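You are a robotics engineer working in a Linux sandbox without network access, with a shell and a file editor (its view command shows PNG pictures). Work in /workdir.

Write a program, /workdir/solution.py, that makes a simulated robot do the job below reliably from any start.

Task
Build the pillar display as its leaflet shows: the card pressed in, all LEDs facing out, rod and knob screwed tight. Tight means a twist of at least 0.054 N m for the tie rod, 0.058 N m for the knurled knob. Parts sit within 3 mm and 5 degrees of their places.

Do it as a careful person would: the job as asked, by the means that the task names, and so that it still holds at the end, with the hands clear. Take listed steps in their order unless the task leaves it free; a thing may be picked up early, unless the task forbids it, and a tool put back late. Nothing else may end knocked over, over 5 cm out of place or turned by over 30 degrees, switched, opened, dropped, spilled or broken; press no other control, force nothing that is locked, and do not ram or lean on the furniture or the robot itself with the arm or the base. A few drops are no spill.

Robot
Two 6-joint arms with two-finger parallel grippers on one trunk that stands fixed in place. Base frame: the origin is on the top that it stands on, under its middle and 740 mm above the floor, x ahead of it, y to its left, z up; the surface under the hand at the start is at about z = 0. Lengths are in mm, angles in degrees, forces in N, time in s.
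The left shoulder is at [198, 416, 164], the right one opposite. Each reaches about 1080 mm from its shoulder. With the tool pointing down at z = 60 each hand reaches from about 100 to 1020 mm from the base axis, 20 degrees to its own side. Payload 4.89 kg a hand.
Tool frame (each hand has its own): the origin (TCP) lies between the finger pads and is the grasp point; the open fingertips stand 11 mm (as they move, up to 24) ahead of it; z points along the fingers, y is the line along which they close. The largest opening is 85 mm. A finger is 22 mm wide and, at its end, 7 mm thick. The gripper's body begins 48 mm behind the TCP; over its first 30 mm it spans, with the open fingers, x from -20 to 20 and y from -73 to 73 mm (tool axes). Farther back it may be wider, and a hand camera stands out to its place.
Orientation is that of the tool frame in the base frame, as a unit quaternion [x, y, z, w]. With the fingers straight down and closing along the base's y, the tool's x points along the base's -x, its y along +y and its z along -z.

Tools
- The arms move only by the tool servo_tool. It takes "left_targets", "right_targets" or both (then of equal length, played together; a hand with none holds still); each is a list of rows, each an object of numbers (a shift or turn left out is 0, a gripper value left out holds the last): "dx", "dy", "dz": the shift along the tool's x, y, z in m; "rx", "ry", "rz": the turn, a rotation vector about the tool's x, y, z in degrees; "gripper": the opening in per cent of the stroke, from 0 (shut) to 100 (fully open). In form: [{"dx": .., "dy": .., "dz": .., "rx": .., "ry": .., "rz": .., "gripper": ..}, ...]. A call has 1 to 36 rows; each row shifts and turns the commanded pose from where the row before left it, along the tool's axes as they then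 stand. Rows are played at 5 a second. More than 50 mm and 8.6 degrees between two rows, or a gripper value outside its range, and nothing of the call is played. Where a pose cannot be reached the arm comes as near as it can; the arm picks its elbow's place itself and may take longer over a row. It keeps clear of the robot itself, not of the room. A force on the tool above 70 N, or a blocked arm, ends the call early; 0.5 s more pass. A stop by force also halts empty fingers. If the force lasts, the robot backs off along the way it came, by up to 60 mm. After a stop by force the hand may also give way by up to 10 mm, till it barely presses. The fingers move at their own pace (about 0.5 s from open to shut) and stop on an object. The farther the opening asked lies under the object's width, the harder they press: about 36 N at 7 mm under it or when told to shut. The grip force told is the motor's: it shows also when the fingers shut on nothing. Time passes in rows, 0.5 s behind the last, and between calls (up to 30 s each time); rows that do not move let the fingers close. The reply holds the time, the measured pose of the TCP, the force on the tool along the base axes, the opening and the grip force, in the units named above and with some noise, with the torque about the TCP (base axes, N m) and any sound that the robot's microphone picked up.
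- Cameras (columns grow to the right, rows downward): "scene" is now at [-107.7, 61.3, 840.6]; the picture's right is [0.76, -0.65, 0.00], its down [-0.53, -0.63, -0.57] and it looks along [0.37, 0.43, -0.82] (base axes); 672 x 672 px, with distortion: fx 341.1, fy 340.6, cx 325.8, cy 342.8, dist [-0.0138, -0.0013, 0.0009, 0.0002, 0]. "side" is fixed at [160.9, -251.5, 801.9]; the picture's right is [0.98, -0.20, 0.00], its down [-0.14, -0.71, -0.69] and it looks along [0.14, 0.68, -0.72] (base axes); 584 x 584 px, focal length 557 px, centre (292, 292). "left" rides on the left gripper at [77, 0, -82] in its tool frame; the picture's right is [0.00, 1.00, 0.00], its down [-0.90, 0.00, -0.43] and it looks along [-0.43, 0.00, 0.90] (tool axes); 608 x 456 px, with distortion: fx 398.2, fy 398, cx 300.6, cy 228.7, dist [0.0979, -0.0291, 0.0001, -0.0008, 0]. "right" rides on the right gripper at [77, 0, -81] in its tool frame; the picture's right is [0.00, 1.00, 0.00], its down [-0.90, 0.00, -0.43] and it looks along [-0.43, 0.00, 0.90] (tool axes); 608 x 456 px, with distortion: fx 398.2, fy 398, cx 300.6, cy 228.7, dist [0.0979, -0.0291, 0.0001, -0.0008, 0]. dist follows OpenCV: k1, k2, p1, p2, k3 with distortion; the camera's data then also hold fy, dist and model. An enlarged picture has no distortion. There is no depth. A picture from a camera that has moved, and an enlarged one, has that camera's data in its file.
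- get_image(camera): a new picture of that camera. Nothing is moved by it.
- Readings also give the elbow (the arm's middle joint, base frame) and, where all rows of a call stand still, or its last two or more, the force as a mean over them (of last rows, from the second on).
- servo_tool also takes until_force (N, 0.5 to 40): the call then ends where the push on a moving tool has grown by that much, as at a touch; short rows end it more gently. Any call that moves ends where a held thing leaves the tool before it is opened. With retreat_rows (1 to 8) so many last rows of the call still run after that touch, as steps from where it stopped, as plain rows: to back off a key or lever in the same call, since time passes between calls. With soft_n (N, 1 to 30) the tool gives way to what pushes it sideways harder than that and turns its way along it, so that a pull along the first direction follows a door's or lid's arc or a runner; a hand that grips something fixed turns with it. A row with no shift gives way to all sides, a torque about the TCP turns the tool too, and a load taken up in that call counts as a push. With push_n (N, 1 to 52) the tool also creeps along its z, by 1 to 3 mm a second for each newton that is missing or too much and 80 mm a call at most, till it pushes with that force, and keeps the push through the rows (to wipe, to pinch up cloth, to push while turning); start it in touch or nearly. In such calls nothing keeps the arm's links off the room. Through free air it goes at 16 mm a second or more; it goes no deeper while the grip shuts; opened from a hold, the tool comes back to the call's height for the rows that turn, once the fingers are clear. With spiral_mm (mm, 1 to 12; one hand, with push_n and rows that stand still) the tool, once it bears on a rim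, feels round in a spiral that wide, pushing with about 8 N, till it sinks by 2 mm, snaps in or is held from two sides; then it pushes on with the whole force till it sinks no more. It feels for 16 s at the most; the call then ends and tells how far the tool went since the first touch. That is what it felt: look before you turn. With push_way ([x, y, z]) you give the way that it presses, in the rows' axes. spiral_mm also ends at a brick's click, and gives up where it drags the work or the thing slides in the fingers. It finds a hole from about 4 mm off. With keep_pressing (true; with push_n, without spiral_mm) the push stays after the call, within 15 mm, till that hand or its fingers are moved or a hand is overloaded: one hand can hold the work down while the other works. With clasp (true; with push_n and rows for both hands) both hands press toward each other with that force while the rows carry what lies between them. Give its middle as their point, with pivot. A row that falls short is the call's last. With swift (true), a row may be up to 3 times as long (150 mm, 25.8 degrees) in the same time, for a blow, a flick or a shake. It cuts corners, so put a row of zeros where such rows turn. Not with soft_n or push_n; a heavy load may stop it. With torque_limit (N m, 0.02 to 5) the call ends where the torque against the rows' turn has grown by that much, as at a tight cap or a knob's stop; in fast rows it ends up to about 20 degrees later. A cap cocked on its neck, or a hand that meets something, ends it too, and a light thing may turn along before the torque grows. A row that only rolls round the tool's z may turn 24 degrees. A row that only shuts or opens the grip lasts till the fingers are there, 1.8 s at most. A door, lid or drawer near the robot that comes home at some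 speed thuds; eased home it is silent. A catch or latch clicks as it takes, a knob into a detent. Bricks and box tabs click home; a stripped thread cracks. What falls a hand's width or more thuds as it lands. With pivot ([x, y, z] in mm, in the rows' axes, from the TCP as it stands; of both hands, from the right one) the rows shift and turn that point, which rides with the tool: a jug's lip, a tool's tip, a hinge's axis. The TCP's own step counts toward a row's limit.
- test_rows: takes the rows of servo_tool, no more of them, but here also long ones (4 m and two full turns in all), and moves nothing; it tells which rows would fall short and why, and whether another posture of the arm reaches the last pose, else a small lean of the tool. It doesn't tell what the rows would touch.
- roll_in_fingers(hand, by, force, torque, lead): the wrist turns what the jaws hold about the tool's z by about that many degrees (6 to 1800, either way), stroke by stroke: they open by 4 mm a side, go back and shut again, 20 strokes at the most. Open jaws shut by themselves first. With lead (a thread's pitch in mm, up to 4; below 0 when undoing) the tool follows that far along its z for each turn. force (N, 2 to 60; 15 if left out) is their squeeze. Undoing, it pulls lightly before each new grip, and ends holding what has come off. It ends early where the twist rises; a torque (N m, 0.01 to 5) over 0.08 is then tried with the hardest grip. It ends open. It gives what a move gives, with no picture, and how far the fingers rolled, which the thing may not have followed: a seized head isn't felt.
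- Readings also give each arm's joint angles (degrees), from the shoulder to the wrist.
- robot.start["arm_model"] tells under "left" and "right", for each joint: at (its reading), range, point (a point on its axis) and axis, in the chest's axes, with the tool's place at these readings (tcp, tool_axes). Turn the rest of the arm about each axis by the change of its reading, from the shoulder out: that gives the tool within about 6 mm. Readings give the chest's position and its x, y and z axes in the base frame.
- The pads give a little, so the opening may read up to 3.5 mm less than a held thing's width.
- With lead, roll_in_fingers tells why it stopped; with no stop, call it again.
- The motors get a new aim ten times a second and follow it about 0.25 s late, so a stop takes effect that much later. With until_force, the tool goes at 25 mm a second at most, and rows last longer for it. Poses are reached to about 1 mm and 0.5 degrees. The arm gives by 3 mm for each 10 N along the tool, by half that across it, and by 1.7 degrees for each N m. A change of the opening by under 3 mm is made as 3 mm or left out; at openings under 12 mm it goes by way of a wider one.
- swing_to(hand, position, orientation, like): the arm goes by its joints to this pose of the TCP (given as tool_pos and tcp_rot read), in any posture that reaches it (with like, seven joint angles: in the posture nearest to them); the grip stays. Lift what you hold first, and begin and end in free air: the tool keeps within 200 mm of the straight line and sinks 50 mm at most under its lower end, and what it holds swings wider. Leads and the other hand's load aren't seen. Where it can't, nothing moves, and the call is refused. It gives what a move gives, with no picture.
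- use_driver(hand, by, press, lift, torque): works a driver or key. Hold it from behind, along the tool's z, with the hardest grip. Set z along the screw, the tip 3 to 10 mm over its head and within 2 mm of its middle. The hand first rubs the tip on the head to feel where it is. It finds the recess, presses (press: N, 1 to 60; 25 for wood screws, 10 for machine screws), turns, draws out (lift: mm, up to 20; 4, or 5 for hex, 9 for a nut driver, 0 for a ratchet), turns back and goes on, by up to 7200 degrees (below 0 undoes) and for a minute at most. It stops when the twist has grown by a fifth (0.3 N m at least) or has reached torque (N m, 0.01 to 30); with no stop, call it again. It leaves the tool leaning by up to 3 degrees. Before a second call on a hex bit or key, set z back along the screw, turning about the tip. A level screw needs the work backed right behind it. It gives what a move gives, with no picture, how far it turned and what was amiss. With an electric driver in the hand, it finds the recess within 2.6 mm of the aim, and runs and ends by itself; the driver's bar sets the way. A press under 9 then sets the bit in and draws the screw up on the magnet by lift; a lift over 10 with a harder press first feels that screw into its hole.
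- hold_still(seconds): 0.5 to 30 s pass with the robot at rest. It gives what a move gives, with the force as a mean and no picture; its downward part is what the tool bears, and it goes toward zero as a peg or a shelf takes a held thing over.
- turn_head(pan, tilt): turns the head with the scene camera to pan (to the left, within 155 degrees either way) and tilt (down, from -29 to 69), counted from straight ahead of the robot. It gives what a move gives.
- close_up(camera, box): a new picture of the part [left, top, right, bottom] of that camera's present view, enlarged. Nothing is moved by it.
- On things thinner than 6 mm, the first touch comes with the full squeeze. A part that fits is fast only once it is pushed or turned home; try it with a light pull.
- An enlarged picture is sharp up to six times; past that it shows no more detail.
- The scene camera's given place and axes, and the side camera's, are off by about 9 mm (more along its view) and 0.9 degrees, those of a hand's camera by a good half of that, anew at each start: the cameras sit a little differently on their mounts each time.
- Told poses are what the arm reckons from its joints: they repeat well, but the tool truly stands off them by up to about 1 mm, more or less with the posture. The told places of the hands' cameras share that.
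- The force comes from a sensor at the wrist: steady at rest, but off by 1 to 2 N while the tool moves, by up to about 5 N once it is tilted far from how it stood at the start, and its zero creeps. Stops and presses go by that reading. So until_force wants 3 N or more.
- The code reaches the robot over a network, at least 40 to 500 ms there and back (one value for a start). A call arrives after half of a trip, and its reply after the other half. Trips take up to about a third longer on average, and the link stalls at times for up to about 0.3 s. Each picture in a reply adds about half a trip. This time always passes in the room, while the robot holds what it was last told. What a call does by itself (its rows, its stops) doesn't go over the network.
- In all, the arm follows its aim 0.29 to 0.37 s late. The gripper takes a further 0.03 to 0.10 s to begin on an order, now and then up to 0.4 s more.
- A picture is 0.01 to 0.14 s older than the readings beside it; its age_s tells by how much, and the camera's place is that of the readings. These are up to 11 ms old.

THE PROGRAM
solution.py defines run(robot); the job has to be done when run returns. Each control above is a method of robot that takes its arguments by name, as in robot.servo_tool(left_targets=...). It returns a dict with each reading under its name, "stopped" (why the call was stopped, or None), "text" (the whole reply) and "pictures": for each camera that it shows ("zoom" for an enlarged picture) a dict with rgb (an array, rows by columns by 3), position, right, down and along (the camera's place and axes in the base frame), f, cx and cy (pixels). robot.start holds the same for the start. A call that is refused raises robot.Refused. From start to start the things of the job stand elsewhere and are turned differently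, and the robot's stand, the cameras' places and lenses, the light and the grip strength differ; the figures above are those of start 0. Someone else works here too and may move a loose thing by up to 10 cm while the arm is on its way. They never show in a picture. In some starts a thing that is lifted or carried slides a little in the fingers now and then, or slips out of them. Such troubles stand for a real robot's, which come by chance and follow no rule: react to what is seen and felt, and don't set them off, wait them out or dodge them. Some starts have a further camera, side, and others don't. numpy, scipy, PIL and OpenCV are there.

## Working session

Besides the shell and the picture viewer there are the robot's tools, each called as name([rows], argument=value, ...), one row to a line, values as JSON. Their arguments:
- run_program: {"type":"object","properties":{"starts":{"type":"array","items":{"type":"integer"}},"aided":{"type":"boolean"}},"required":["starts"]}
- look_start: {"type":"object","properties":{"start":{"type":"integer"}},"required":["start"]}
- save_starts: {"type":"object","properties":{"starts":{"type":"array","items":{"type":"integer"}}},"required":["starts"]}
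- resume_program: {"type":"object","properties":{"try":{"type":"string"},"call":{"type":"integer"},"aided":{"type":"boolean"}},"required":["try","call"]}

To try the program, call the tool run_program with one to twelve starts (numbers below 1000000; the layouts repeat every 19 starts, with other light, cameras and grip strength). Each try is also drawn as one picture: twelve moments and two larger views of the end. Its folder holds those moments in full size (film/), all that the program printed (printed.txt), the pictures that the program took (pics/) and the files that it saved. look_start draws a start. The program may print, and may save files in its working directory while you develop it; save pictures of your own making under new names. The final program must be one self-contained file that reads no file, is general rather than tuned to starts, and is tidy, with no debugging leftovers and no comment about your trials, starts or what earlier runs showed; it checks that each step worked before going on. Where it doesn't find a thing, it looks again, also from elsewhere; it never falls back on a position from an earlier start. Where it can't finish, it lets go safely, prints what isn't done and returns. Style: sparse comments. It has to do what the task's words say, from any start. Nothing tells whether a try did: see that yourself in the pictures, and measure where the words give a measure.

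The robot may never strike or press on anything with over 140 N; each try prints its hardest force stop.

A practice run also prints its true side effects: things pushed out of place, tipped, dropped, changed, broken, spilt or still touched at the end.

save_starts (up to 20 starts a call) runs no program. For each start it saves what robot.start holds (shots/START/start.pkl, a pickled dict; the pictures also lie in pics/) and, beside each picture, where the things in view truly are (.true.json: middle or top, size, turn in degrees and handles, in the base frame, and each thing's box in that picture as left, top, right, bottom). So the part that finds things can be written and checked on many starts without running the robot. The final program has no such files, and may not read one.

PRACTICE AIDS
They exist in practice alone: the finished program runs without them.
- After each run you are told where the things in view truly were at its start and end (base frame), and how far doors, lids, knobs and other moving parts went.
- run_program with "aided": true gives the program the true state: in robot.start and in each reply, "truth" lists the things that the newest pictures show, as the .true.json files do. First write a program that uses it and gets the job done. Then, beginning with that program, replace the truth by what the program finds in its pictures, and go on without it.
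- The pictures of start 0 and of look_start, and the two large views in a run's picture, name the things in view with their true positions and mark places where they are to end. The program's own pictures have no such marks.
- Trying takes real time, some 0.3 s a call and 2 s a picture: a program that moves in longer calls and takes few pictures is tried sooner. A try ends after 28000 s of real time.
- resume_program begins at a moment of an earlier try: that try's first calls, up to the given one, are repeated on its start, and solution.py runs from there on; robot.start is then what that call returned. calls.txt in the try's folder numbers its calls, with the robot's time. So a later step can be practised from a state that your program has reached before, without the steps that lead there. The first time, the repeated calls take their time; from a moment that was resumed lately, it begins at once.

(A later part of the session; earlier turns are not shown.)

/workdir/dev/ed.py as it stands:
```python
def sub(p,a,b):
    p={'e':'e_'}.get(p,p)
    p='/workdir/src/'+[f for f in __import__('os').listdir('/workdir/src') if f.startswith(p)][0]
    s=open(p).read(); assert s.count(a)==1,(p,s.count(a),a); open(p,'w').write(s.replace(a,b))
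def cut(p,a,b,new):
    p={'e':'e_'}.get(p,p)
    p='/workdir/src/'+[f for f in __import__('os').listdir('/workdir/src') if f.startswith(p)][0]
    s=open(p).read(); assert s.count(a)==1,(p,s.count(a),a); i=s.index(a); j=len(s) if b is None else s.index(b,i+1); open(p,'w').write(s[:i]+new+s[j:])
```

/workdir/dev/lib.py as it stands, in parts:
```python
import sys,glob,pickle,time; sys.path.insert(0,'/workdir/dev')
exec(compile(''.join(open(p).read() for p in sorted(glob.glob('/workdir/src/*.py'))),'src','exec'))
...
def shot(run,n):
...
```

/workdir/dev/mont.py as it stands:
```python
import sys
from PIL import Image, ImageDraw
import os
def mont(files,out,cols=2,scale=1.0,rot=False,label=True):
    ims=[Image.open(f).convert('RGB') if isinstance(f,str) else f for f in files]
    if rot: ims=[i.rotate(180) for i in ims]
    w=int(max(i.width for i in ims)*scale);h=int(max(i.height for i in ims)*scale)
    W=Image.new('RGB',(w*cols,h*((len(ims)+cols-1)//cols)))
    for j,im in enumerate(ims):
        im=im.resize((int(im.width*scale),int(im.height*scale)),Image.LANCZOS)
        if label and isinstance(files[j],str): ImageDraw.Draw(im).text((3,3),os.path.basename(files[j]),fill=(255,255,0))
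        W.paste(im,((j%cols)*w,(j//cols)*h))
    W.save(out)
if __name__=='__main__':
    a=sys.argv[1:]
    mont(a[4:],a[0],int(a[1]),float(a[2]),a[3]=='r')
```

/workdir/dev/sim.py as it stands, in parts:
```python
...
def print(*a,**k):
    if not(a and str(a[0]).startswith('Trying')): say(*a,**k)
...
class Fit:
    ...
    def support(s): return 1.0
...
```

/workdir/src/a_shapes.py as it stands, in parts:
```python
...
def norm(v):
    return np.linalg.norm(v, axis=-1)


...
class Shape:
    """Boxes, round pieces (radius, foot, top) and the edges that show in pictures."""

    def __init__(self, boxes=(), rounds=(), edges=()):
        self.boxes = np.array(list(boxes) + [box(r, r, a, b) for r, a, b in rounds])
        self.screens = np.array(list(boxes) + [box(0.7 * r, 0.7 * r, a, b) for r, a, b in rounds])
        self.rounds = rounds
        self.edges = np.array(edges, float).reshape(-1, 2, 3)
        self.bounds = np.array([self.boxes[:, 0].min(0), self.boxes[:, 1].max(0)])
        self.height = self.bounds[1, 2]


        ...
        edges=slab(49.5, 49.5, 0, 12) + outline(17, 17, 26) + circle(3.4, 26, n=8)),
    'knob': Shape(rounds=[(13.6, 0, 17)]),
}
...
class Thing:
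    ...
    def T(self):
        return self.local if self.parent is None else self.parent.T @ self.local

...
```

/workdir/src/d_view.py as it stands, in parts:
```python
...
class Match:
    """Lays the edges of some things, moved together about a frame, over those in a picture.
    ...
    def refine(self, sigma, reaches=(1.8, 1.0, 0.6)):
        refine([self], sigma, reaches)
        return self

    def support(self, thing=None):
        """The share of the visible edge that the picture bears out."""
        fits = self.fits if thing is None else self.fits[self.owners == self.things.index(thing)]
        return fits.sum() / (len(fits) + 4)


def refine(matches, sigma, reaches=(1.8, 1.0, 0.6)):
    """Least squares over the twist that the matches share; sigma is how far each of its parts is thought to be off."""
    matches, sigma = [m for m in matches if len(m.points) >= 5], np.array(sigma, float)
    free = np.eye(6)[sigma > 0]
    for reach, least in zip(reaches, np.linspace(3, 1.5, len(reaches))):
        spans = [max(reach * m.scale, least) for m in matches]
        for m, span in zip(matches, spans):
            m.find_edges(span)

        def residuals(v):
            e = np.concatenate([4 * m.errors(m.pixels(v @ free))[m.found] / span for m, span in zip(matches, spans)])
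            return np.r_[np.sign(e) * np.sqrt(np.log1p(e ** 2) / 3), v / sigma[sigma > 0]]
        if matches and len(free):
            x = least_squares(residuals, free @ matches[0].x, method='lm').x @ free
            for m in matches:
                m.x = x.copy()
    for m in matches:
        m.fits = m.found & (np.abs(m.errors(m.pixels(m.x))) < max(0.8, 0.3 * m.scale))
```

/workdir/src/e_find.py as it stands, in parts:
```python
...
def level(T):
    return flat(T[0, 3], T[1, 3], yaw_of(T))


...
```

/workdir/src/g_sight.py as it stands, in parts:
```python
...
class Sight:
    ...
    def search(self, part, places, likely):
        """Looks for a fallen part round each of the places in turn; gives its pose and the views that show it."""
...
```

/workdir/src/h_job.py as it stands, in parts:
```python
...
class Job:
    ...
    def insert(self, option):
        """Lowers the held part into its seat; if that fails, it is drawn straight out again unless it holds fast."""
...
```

View /tmp/a.png

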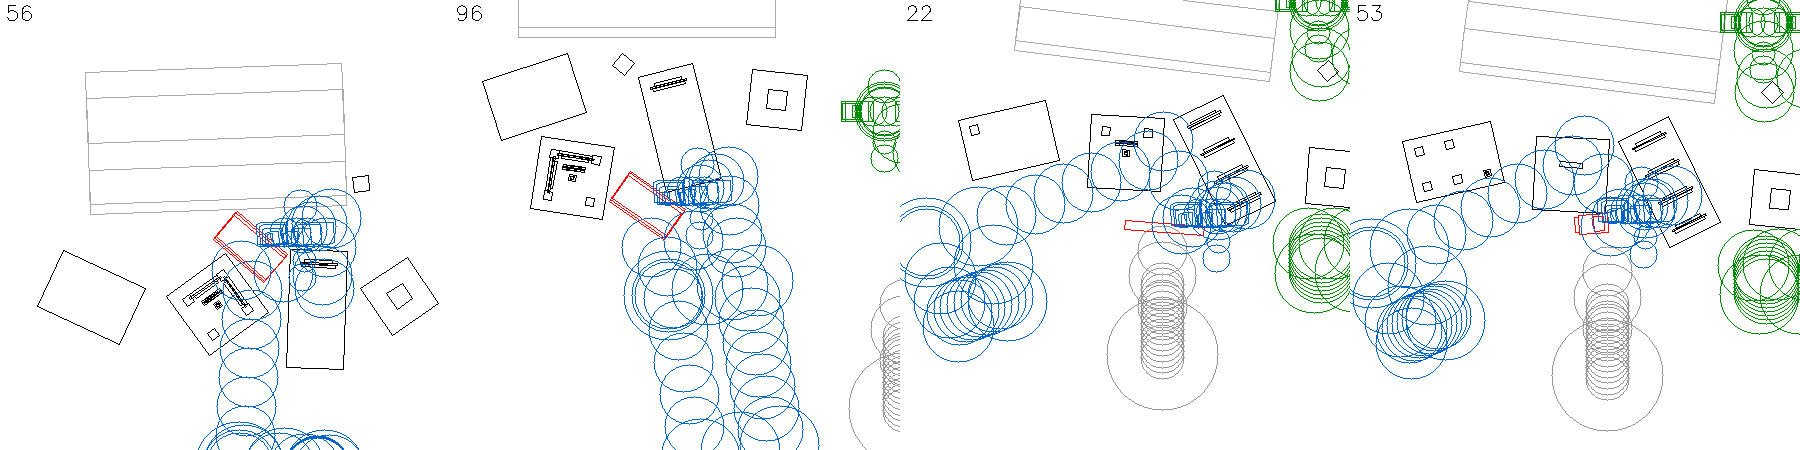

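```bash
cd /workdir; export OMP_NUM_THREADS=1 OPENBLAS_NUM_THREADS=1; grep -H " look knob\| look cap\| pin knob\| pin cap\| seated cap" runs/04[34]*/log.txt | sed 's/runs.//; s/.log.txt//' | awk '{for(i=1;i<=NF;i++) if ($i ~ /^s=/) print $i, $1, $2, $3, $NF}' | sort | head -24; sed -n 1,148p src/e_find.py
```

```text
s=0.35 044_start104:802 look knob #90
s=0.47 044_start101:826 pin cap #87
s=0.49 044_start101:821 look cap #86
s=0.51 044_start102:917 pin knob #92
s=0.51 044_start104:812 look knob #93
s=0.53 044_start101:917 pin knob #99
s=0.56 044_start102:912 look knob #91
s=0.56 044_start104:817 pin knob #94
s=0.57 044_start101:872 look knob #93
s=0.59 044_start100:1554 pin knob #135
s=0.62 044_start101:912 look knob #98
s=0.62 044_start103:778 look knob #91
s=0.62 044_start103:782 pin knob #92
s=0.64 044_start100:1550 look knob #134
s=0.65 044_start101:877 pin knob #94
s=0.77 044_start100:1512 pin cap #128
s=0.82 044_start103:744 pin cap #85
s=0.83 044_start104:766 pin cap #83
s=0.84 044_start102:874 pin cap #85
s=0.85 044_start100:1507 look cap #127
s=0.87 044_start102:870 look cap #84
s=0.88 044_start103:740 look cap #84
s=0.88 044_start104:762 look cap #82
s=0.88 044_start104:795 seated cap #89


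# ---------------------------------------------------------------- finding things on the table

CELL = 2.5
SURE = {'base': 0.7, 'holder': 0.6, 'rack': 0.42, 'cap': 0.65, 'knob': 0.75}  # the score of a plain find
# The height of a thing's top, its half sizes, its colour, and the turns that have to be told apart.
TOPS = {'base': (34, 65, 65, 'dark', (0, 90, 180, 270)), 'holder': (28, 80, 55, 'light', (0, 180)),
        'rack': (28, 50, 105, 'light', (0, 180)), 'cap': (12, 49.5, 49.5, 'red', (0,)), 'knob': (17, 14, 14, 'dark', (0,))}


def ramp(value, low, high):
    return np.clip((value - low) / (high - low), 0, 1)


@lru_cache(8)
def colours(view):
    """How far each pixel is the teal mat, or something of another colour that stands on it."""
    r, g, b = np.log(cv2.GaussianBlur(np.float32(view.rgb), (0, 0), 0.9) + 4).transpose(2, 0, 1)
    warm, blue = r - g, b - g
    teal = (warm < -0.22) & (np.abs(blue + 0.03) < 0.13)
    warm, blue = (c - (np.median(c[teal]) if teal.mean() > 0.02 else d) for c, d in ((warm, -0.35), (blue, 0)))
    mat = (1 - ramp(warm, 0.1, 0.24)) * (1 - ramp(np.abs(blue), 0.09, 0.18)) * ramp(warm, -0.5, -0.3)
    sums = cv2.resize(np.dstack([mat * g, mat]), None, fx=0.125, fy=0.125, interpolation=cv2.INTER_AREA)
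    sums = cv2.resize(cv2.GaussianBlur(sums, (0, 0), 5) + 1e-3 * sums.mean((0, 1)), g.shape[::-1])
    bright = g - sums[..., 0] / (sums[..., 1] + 1e-9)
    red = ramp(warm, 0.65, 0.95)
    grey = (1 - mat) * (1 - red) * ramp(warm, 0, 0.15)
    found = {'mat': mat, 'red': red, 'dark': grey * ramp(bright, 0, -0.25), 'light': grey * ramp(bright, -0.3, -0.05),
             'blue': ramp(blue, 0.12, 0.3), 'green': ramp(blue, -0.1, -0.25) * ramp(warm, 0.4, 0.25),
             'brass': ramp(blue, -0.3, -0.5) * ramp(warm, 0.25, 0.4)}
    found['grey'] = grey * (1 - found['green']) * (1 - found['blue']) * (1 - found['brass'])
    return {name: np.float32(image) for name, image in found.items()}


class Plan:
    """A picture redrawn as seen from above, true for what lies at height z."""

    def __init__(self, view, z, region, cell=CELL):
        xs, ys = (np.arange(low, high, cell) for low, high in region)
        self.points = np.stack(np.broadcast_arrays(xs[None], ys[:, None], float(z)), -1)
        self.view, self.uv, self.cell = view, view.project(self.points), cell
        self.valid = view.inside(self.uv, 1)

    def __getitem__(self, colour):
        return self.view.sample(colours(self.view)[colour], self.uv)

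    def mean(self, image, hx, hy, yaw, inner, outer):
        """The mean, about each cell, over the band between two distances from a turned rectangle."""
        reach = math.ceil((math.hypot(hx, hy) + outer) / self.cell)
        x, y = np.meshgrid(*[np.arange(-reach, reach + 1) * self.cell] * 2)
        c, s = math.cos(math.radians(yaw or 0)), math.sin(math.radians(yaw or 0))
        d = np.hypot(x, y) - hx if yaw is None else np.maximum(np.abs(c * x + s * y) - hx, np.abs(c * y - s * x) - hy)
        band = ramp(d - inner, -self.cell / 2, self.cell / 2) * ramp(outer - d, -self.cell / 2, self.cell / 2)
        return cv2.filter2D(image, -1, band / band.sum(), borderType=cv2.BORDER_CONSTANT)

    def peaks(self, scores, yaws, count, apart):
        best, which = np.max(scores, 0), np.argmax(scores, 0)
        for _ in range(count):
            k = np.unravel_index(best.argmax(), best.shape)
            yield float(best[k]), flat(*self.points[k][:2], yaws[which[k]] or 0)
            best = np.where(norm(self.points - self.points[k]) < apart, -1, best)


def detect(view, thing, riders, region):
    """Places at which the picture may show a thing that stands on the table, as (score, pose)."""
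    z, hx, hy, colour, _ = TOPS[thing.kind]
    plan = Plan(view, z, region)
    if not plan.valid.any():
        return []
    own, mat, kind = plan[colour], plan['mat'], thing.kind
    filled = (1 - mat) * plan.valid
    if kind == 'knob':
        yaws = [None]
        scores = [plan.mean(own, hx, hy, None, -20, -2) * plan.mean(mat, hx, hy, None, 7, 16)]
    else:
        yaws = range(0, 90 if hx == hy else 180, 4)
        ring = mat if kind != 'base' else (1 - own) * plan.valid
        scores = [(plan.mean(0.6 * own + 0.4 * filled, hx, hy, a, -20, -1) + plan.mean(ring, hx, hy, a, 1, 10) - 1)
                  * np.sqrt(np.abs(plan.mean(own, hx, hy, a, -200, 0))) for a in yaws]
    found = [(score, *orient(view, thing, riders, T)) for score, T in plan.peaks(scores, yaws, 5, hx) if score > 0.12]
    return [(math.sqrt(score * support) / SURE[kind], T) for score, support, T in found]


def orient(view, thing, riders, T, reach=7.0):
    """Fits a thing near T, turned each way that its outline allows; gives the best (support, pose)."""
    kept, found, turning = thing.local, [], thing.kind != 'knob'
    for a in TOPS[thing.kind][4]:
        thing.local = T @ turn(z=a)
        match = Match(view, [thing] + riders, thing.local).search((reach, reach, 0, 0, 0, 0.6 * reach * turning))
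        match.refine((8, 8, 6 * turning, 0, 0, 5 * turning))
        thing.local = level(match.T)
        support = match.support()
        if thing.kind == 'rack' and riders:
            support = max(support + 0.5 * np.clip(greenness(view, riders), -0.1, 0.1), 0)
            support *= 0.3 + 0.7 * ramp(min(match.support(module) for module in riders), 0.1, 0.35)
        found.append((support * likeness(view, thing, riders), thing.local))
        note('orient', thing.kind, a, f'{match.support():.2f} {found[-1][0]:.2f}') if reach < 5 else 0  # DBG
    thing.local = kept
    return max(found, key=lambda f: f[0])


def level(T):
    return flat(T[0, 3], T[1, 3], yaw_of(T))


def greenness(view, modules):
    """How much greener the modules' top edges are at the back than at the LEDs; below zero if they face the other way."""
    sides = [np.concatenate([apply(m.T, [(x, y, 119.5) for x in range(-20, 21, 4)]) for m in modules]) for y in (3.5, -4)]
    seen = view.visible(sides[0], []) & view.visible(sides[1], [])
    back, front = (np.log(view.colour(points)) @ (-0.5, 1, -0.5) for points in sides)
    return float(np.median((back - front)[seen])) if seen.any() else 0.0


def tint(view, part, screens=()):
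    """How far the card shows blue, or the rod brass, where it should be, from 0 to 1; None if it is hidden."""
    sign, points = 1, [(x, 0, z) for x in (-17, 17) for z in range(28, 58, 4)] + [(x, 0, 56) for x in range(-15, 16, 5)]
    if part.kind == 'rod':
        sign, points = -1, [(0, 0, z) for z in range(30, 120, 6)]
    points = apply(part.T, points)
    points = points[view.visible(points, list(screens))]
    if len(points) > 3:
        return ramp(np.percentile(np.log(view.colour(points)) @ (0, -sign, sign), 70), 0.14, 0.3)


def likeness(view, thing, riders):
    """Whether the marks that tell a thing's kind and its front are where they should be, from 0 to 1."""
    def screens(but=None):
        return [(t.T, t.shape.screens) for t in [thing] + riders if t is not but]

    def seen(things, points):
        points = np.concatenate([apply(t.T, points) for t in things])
        return points[view.visible(points, screens())]
    if thing.kind == 'holder':
        tints = [tint(view, t, screens(t)) for t in riders if t.kind != 'post']
        return 0.4 + 0.6 * np.mean([0.5 if t is None else t for t in tints] or [1])
    if thing.kind == 'base':
        slot = seen([thing], lattice(range(-18, 19, 4), (13.5, 20.5), (42,)))
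        top = seen([thing], lattice((-55, -20, 20, 55), (-55, -20, 55), (34,)))
        if min(len(slot), len(top)) < 3:
            return 0.8
        return 0.3 + 0.7 * ramp(np.median(np.log(view.colour(slot))) - np.median(np.log(view.colour(top))), 0.05, 0.3)
    if thing.kind == 'rack' and riders:
        faces = seen(riders, lattice((-22, 0, 22), (-6.5, 6.5), (40, 60, 80, 100, 112)))
        own = np.maximum(colours(view)['dark'], colours(view)['green'])
        return 0.3 + 0.7 * ramp(view.sample(own, view.project(faces)).mean(), 0.15, 0.4) if len(faces) else 0.8
    return 1.0
```

```bash
cd /workdir; export OMP_NUM_THREADS=1 OPENBLAS_NUM_THREADS=1; python3 - <<'E'
import glob
from PIL import Image
import sys; sys.path.insert(0,'dev')
from mont import mont
fs=[glob.glob(f'runs/{r}/dbg/{n:03d}_*.jpg')[0] for r,n in (('044_start104',90),('044_start104',93),('044_start104',94),('044_start101',86),('044_start101',87),('044_start102',92),('044_start101',93),('044_start101',99),('044_start103',92))]
mont([Image.open(f) for f in fs],'/tmp/a.png',3,0.85)
E
grep -v " spot \| cal \| orient " runs/044_start101/log.txt | cut -c1-170 | sed -n '/choose cap/,$p' | head -60
```

```text
810 choose cap left 0.1 base [  0.   0. 148.] 34 0
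821 look cap n=160 s=0.49 [-8.57  0.12  0.11  0.    0.   -0.1 ] #86
826 pin cap 0.00 [-1.79  0.23  0.02 -0.11  0.09  0.01]  n=164 s=0.47 [-1.79  0.23  0.02 -0.11  0.09  0.01] #87
832 seize cap False 34.0 [-0.02 -0.16  0.47  0.09  0.14  0.23] [-0.39  0.64  0.54]
835 hand cap 1 [-0.07  0.52  0.35  0.14  0.29  0.48]  n=142 s=0.00 [0. 0. 0. 0. 0. 0.] #88
848 look base n=359 s=0.58 [0.62 0.1  1.45 0.   0.   0.17] #89
848 hand cap 1 [ 0.    0.12  0.06  0.06 -0.06  0.01]  n=139 s=0.00 [0. 0. 0. 0. 0. 0.] #90
855 over cap [0 0] [ 0.68  0.25 40.09  0.13 -0.06 -0.1 ]
858 touch cap True [ 0.42  0.03 -1.41  0.17  0.05 -0.1 ] [-0.5  0.5  0.5] 
858 there base n=95 s=0.71 [-0.56 -0.53 -0.13  0.06  0.01  0.02] #91
862 seated cap  n=137 s=0.96 [ 0.1  -0.54 -1.45  0.02  0.06 -0.03] #92
862 choose knob left 3.7 None [447. 558.   0.] 28 20
872 look knob n=148 s=0.57 [-7.85  8.45  0.    0.    0.    0.  ] #93
877 pin knob 0.00 [ 0.72  0.98  0.8   0.14 -0.09  0.  ]  n=150 s=0.65 [ 0.72  0.98  0.8   0.14 -0.09  0.  ] #94
884 seize knob False 27.6 [-0.21 -0.1   0.06  0.11 -0.06 -0.16] [0.06 1.25 0.28]
886 hand knob 1 [-0.   0.   0.4 -0.   0.   0. ]  n=119 s=0.00 [0. 0. 0. 0. 0. 0.] #95
895 hand knob 1 [-0.    0.   -0.42 -0.    0.   -0.  ]  n=120 s=0.00 [0. 0. 0. 0. 0. 0.] #96
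900 over knob [0 0] [ 0.46  0.34  5.98 -0.03  0.22 -0.17]
902 touch knob True [ 0.34  0.11  0.98  0.07  0.17 -0.18] [-0.7 -0.8  0.5] 
906 seated knob  n=150 s=0.68 [ 0.63  0.28  1.94 -0.38 -0.15  0.  ] #97
906 choose knob left 3.4 base [  0.   0. 174.] 28 0
912 look knob n=128 s=0.62 [-0.29  0.23  0.    0.    0.    0.  ] #98
917 pin knob 0.00 [ 0.75 -0.18  0.6  -0.42  0.15  0.  ]  n=142 s=0.53 [ 0.75 -0.18  0.6  -0.42  0.15  0.  ] #99
924 seize knob False 27.6 [-0.42 -0.03 -0.1   0.04  0.05  0.23] [-0.37  0.35  0.81]
926 hand knob 1 [ 0.    0.01 -0.77  0.    0.   -0.  ]  n=95 s=0.00 [0. 0. 0. 0. 0. 0.] #100
932 look base n=265 s=0.65 [-0.22 -0.64 -1.41  0.    0.   -0.03] #101
932 hand knob 1 [-0.    0.   -0.04  0.    0.    0.  ]  n=95 s=0.00 [0. 0. 0. 0. 0. 0.] #102
939 over knob [0 0] [ 0.03 -0.05 14.6  -0.17  0.12 -0.21]
942 touch knob True [-0.06 -0.45  6.7  -0.12  0.01  0.41] [0.1 1.1 0.8] 
942 there base n=141 s=0.85 [-0.06  0.06  1.09 -0.27  0.02 -0.02] #103
948 turned 6.3 [2.02 3.17 2.45]
951 pull -0.09 5.23
1018 roll None 900.0 [347.1 458.8 201.3] None -2.5993229048156903
1080 roll None 900.0 [346.9 458.6 198.2] None -2.6000898217599473
1124 roll the twist at the wrist rose to the torque asked for 175.0 [346.4 458.8 197.9] None -0.3064144848765372
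1137 roll the twist at the wrist rose to the torque asked for 9.0 [346.5 458.9 197.9] None -0.5062466340724454
```

View /tmp/a.png

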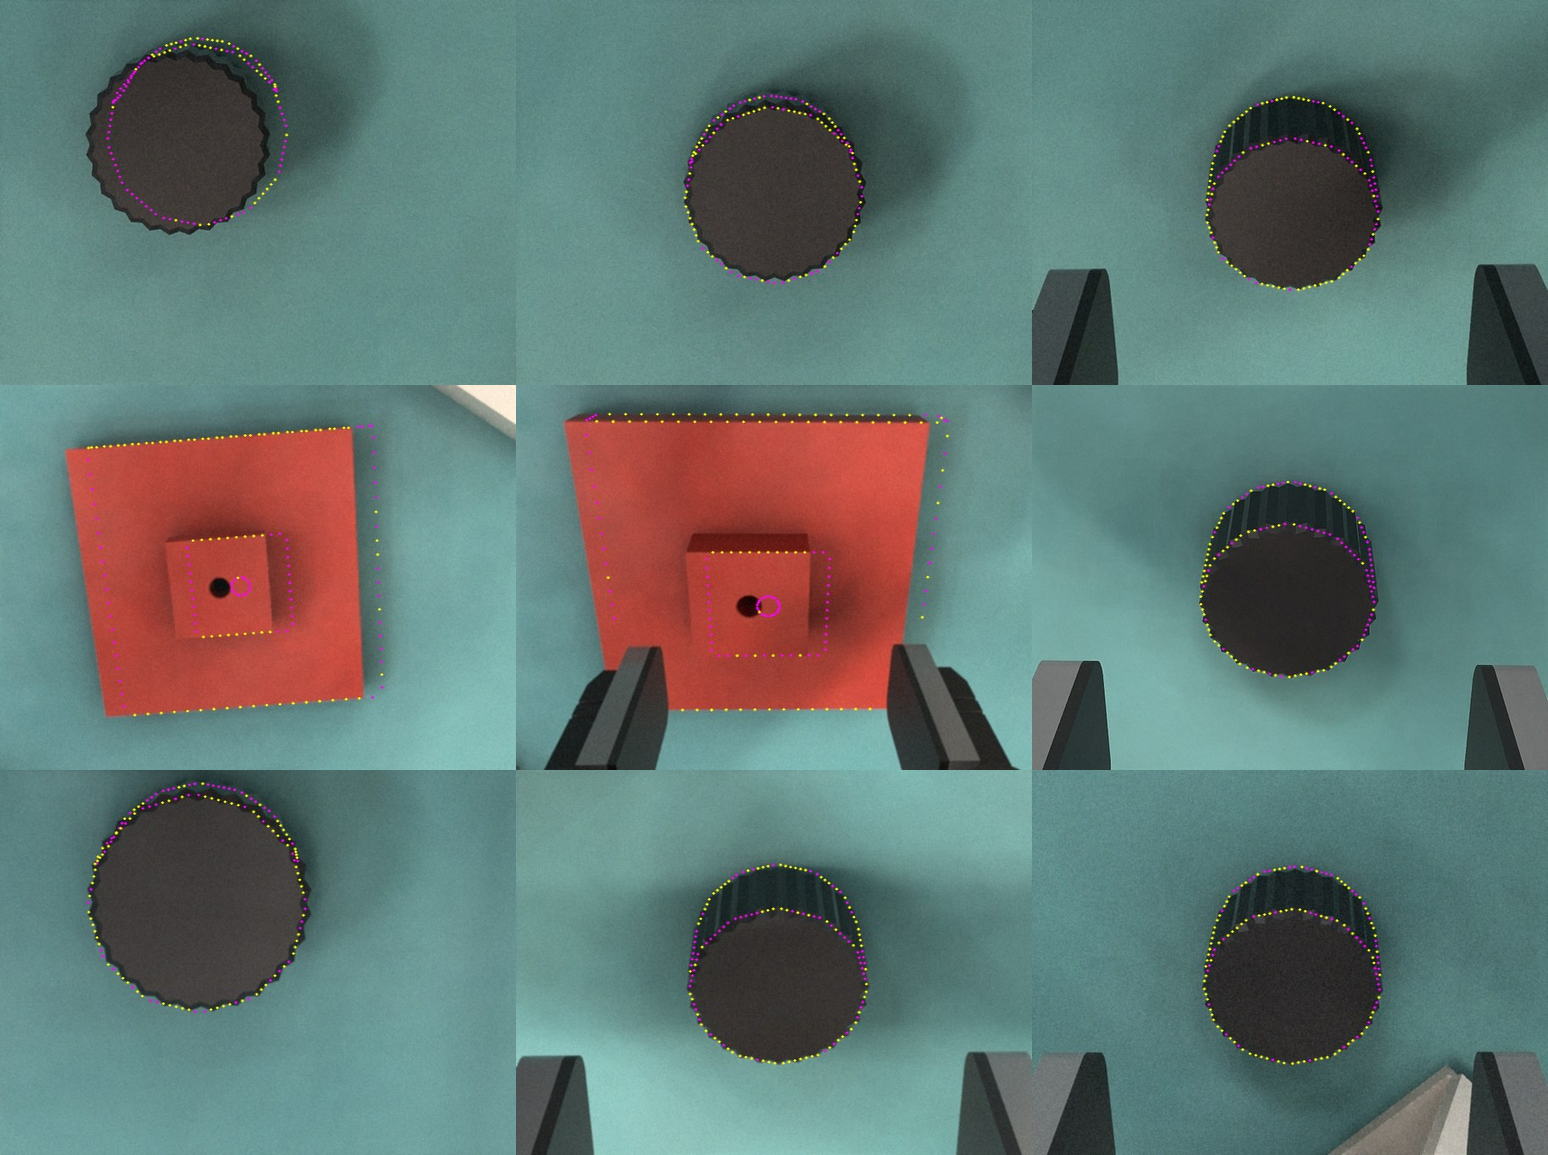

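```bash
cd /workdir; export OMP_NUM_THREADS=1 OPENBLAS_NUM_THREADS=1; python3 - <<'E'
import sys; sys.path.insert(0,'/workdir/dev')
from ed import *
sub('a','''    """Boxes, round pieces (radius, foot, top) and the edges that show in pictures."""

    def __init__(self, boxes=(), rounds=(), edges=()):''','''    """Boxes, round pieces (radius, foot, top), the edges that show in pictures and how rough these are."""

    def __init__(self, boxes=(), rounds=(), edges=(), rough=0.3):''')
sub('a',"        self.rounds = rounds\n","        self.rounds, self.rough = rounds, rough\n")
sub('a',"Shape(rounds=[(13.6, 0, 17)])","Shape(rounds=[(13.6, 0, 17)], rough=0.6)")
sub('d',"< max(0.8, 0.3 * m.scale))","< max(0.8, m.things[0].shape.rough * m.scale))")
sub('d','''        return fits.sum() / (len(fits) + 4)
''','''        return fits.sum() / (len(fits) + 4)

    def weaker_support(self):
        """The same for the edges along x or those along y, whichever fit worse."""
        return min((self.fits[along].sum() + 3) / (along.sum() + 6) for along in np.abs(self.tangents.T[:2]) > 0.7)
''')
E
cat > /tmp/t8.py <<'E'
import sys; sys.path.insert(0,'/workdir/dev')
from lib import *
class W: pass
R={}
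for f in sorted(glob.glob('/workdir/runs/04[34]*/dbg/*_look_*.pkl'))+sorted(glob.glob('/workdir/runs/03[89]*/dbg/*_look_[ck]*.pkl')):
    run,n=f.split('/')[3],int(f.split('/')[-1][:3])
    v,th,ch,d=shot(run+'/../'+run,n); thing=ch[0]
    if thing.kind in('base','holder','rack') and n>12 and n%4: continue
    def fit(reach,off=(0,0)):
        turning = thing.kind != 'knob'
        m=Match(v,ch,level(thing.T),[t for t in th if t not in ch and not isinstance(t.parent,Arm)]); m.x[:2]=off
        m.search((reach, reach, 0, 0, 0, 4 * turning)).refine((6, 6, 0.7 * turning, 0, 0, 4 * turning)); return m
    a,b=fit(12),fit(24)
    off=[fit(3,b.x[:2]+o) for o in ((9,0),(0,9),(-7,6))]
    R.setdefault(thing.kind,[]).append((a.support(),a.weaker_support(),b.support(),b.weaker_support(),max(m.support() for m in off),max(m.weaker_support() for m in off if m.support()>0.4 or m is off[0]),norm(a.x[:2]-b.x[:2]),run,n))
for k,r in R.items():
    X=np.array([x[:7] for x in r]); print(k,len(r),'min',X.min(0),'p10',np.percentile(X,10,0),'max',X.max(0))
    for x in r:
        if x[6]>1.5 or x[1]<0.4: print('   ',np.array(x[:7]),*x[7:])
E
timeout 550 python3 /tmp/t8.py
```

```text
rack 30 min [0.23 0.22 0.21 0.18 0.19 0.19 0.  ] p10 [0.62 0.62 0.62 0.62 0.56 0.24 0.  ] max [ 0.96  0.88  0.96  0.88  0.96  0.88 26.81]
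    [ 0.23  0.22  0.21  0.18  0.19  0.19 26.81] 043_start80 96
holder 34 min [0.15 0.14 0.21 0.24 0.16 0.12 0.  ] p10 [0.71 0.58 0.71 0.6  0.46 0.17 0.  ] max [ 0.96  0.93  0.96  0.93  0.78  0.67 14.82]
    [0.15 0.14 0.21 0.25 0.16 0.17 1.81] 043_start71 8
    [0.48 0.31 0.69 0.6  0.43 0.21 6.71] 043_start78 7
    [ 0.21  0.19  0.22  0.24  0.24  0.12 14.82] 043_start78 12
base 30 min [0.14 0.16 0.55 0.47 0.19 0.07 0.  ] p10 [0.67 0.58 0.66 0.58 0.28 0.15 0.  ] max [ 0.98  0.97  0.98  0.97  0.87  0.81 25.16]
    [ 0.14  0.16  0.55  0.47  0.19  0.07 25.16] 043_start58 28
cap 12 min [0.49 0.11 0.75 0.68 0.46 0.16 0.  ] p10 [0.76 0.69 0.85 0.83 0.5  0.18 0.  ] max [0.89 0.86 0.9  0.86 0.57 0.34 7.27]
    [0.49 0.11 0.9  0.85 0.5  0.24 7.27] 044_start101 86
knob 19 min [0.57 0.59 0.83 0.75 0.32 0.1  0.  ] p10 [0.85 0.77 0.84 0.8  0.38 0.18 0.  ] max [0.94 0.93 0.96 0.94 0.64 0.61 3.76]
    [0.57 0.59 0.92 0.9  0.57 0.53 3.76] 044_start104 90
```

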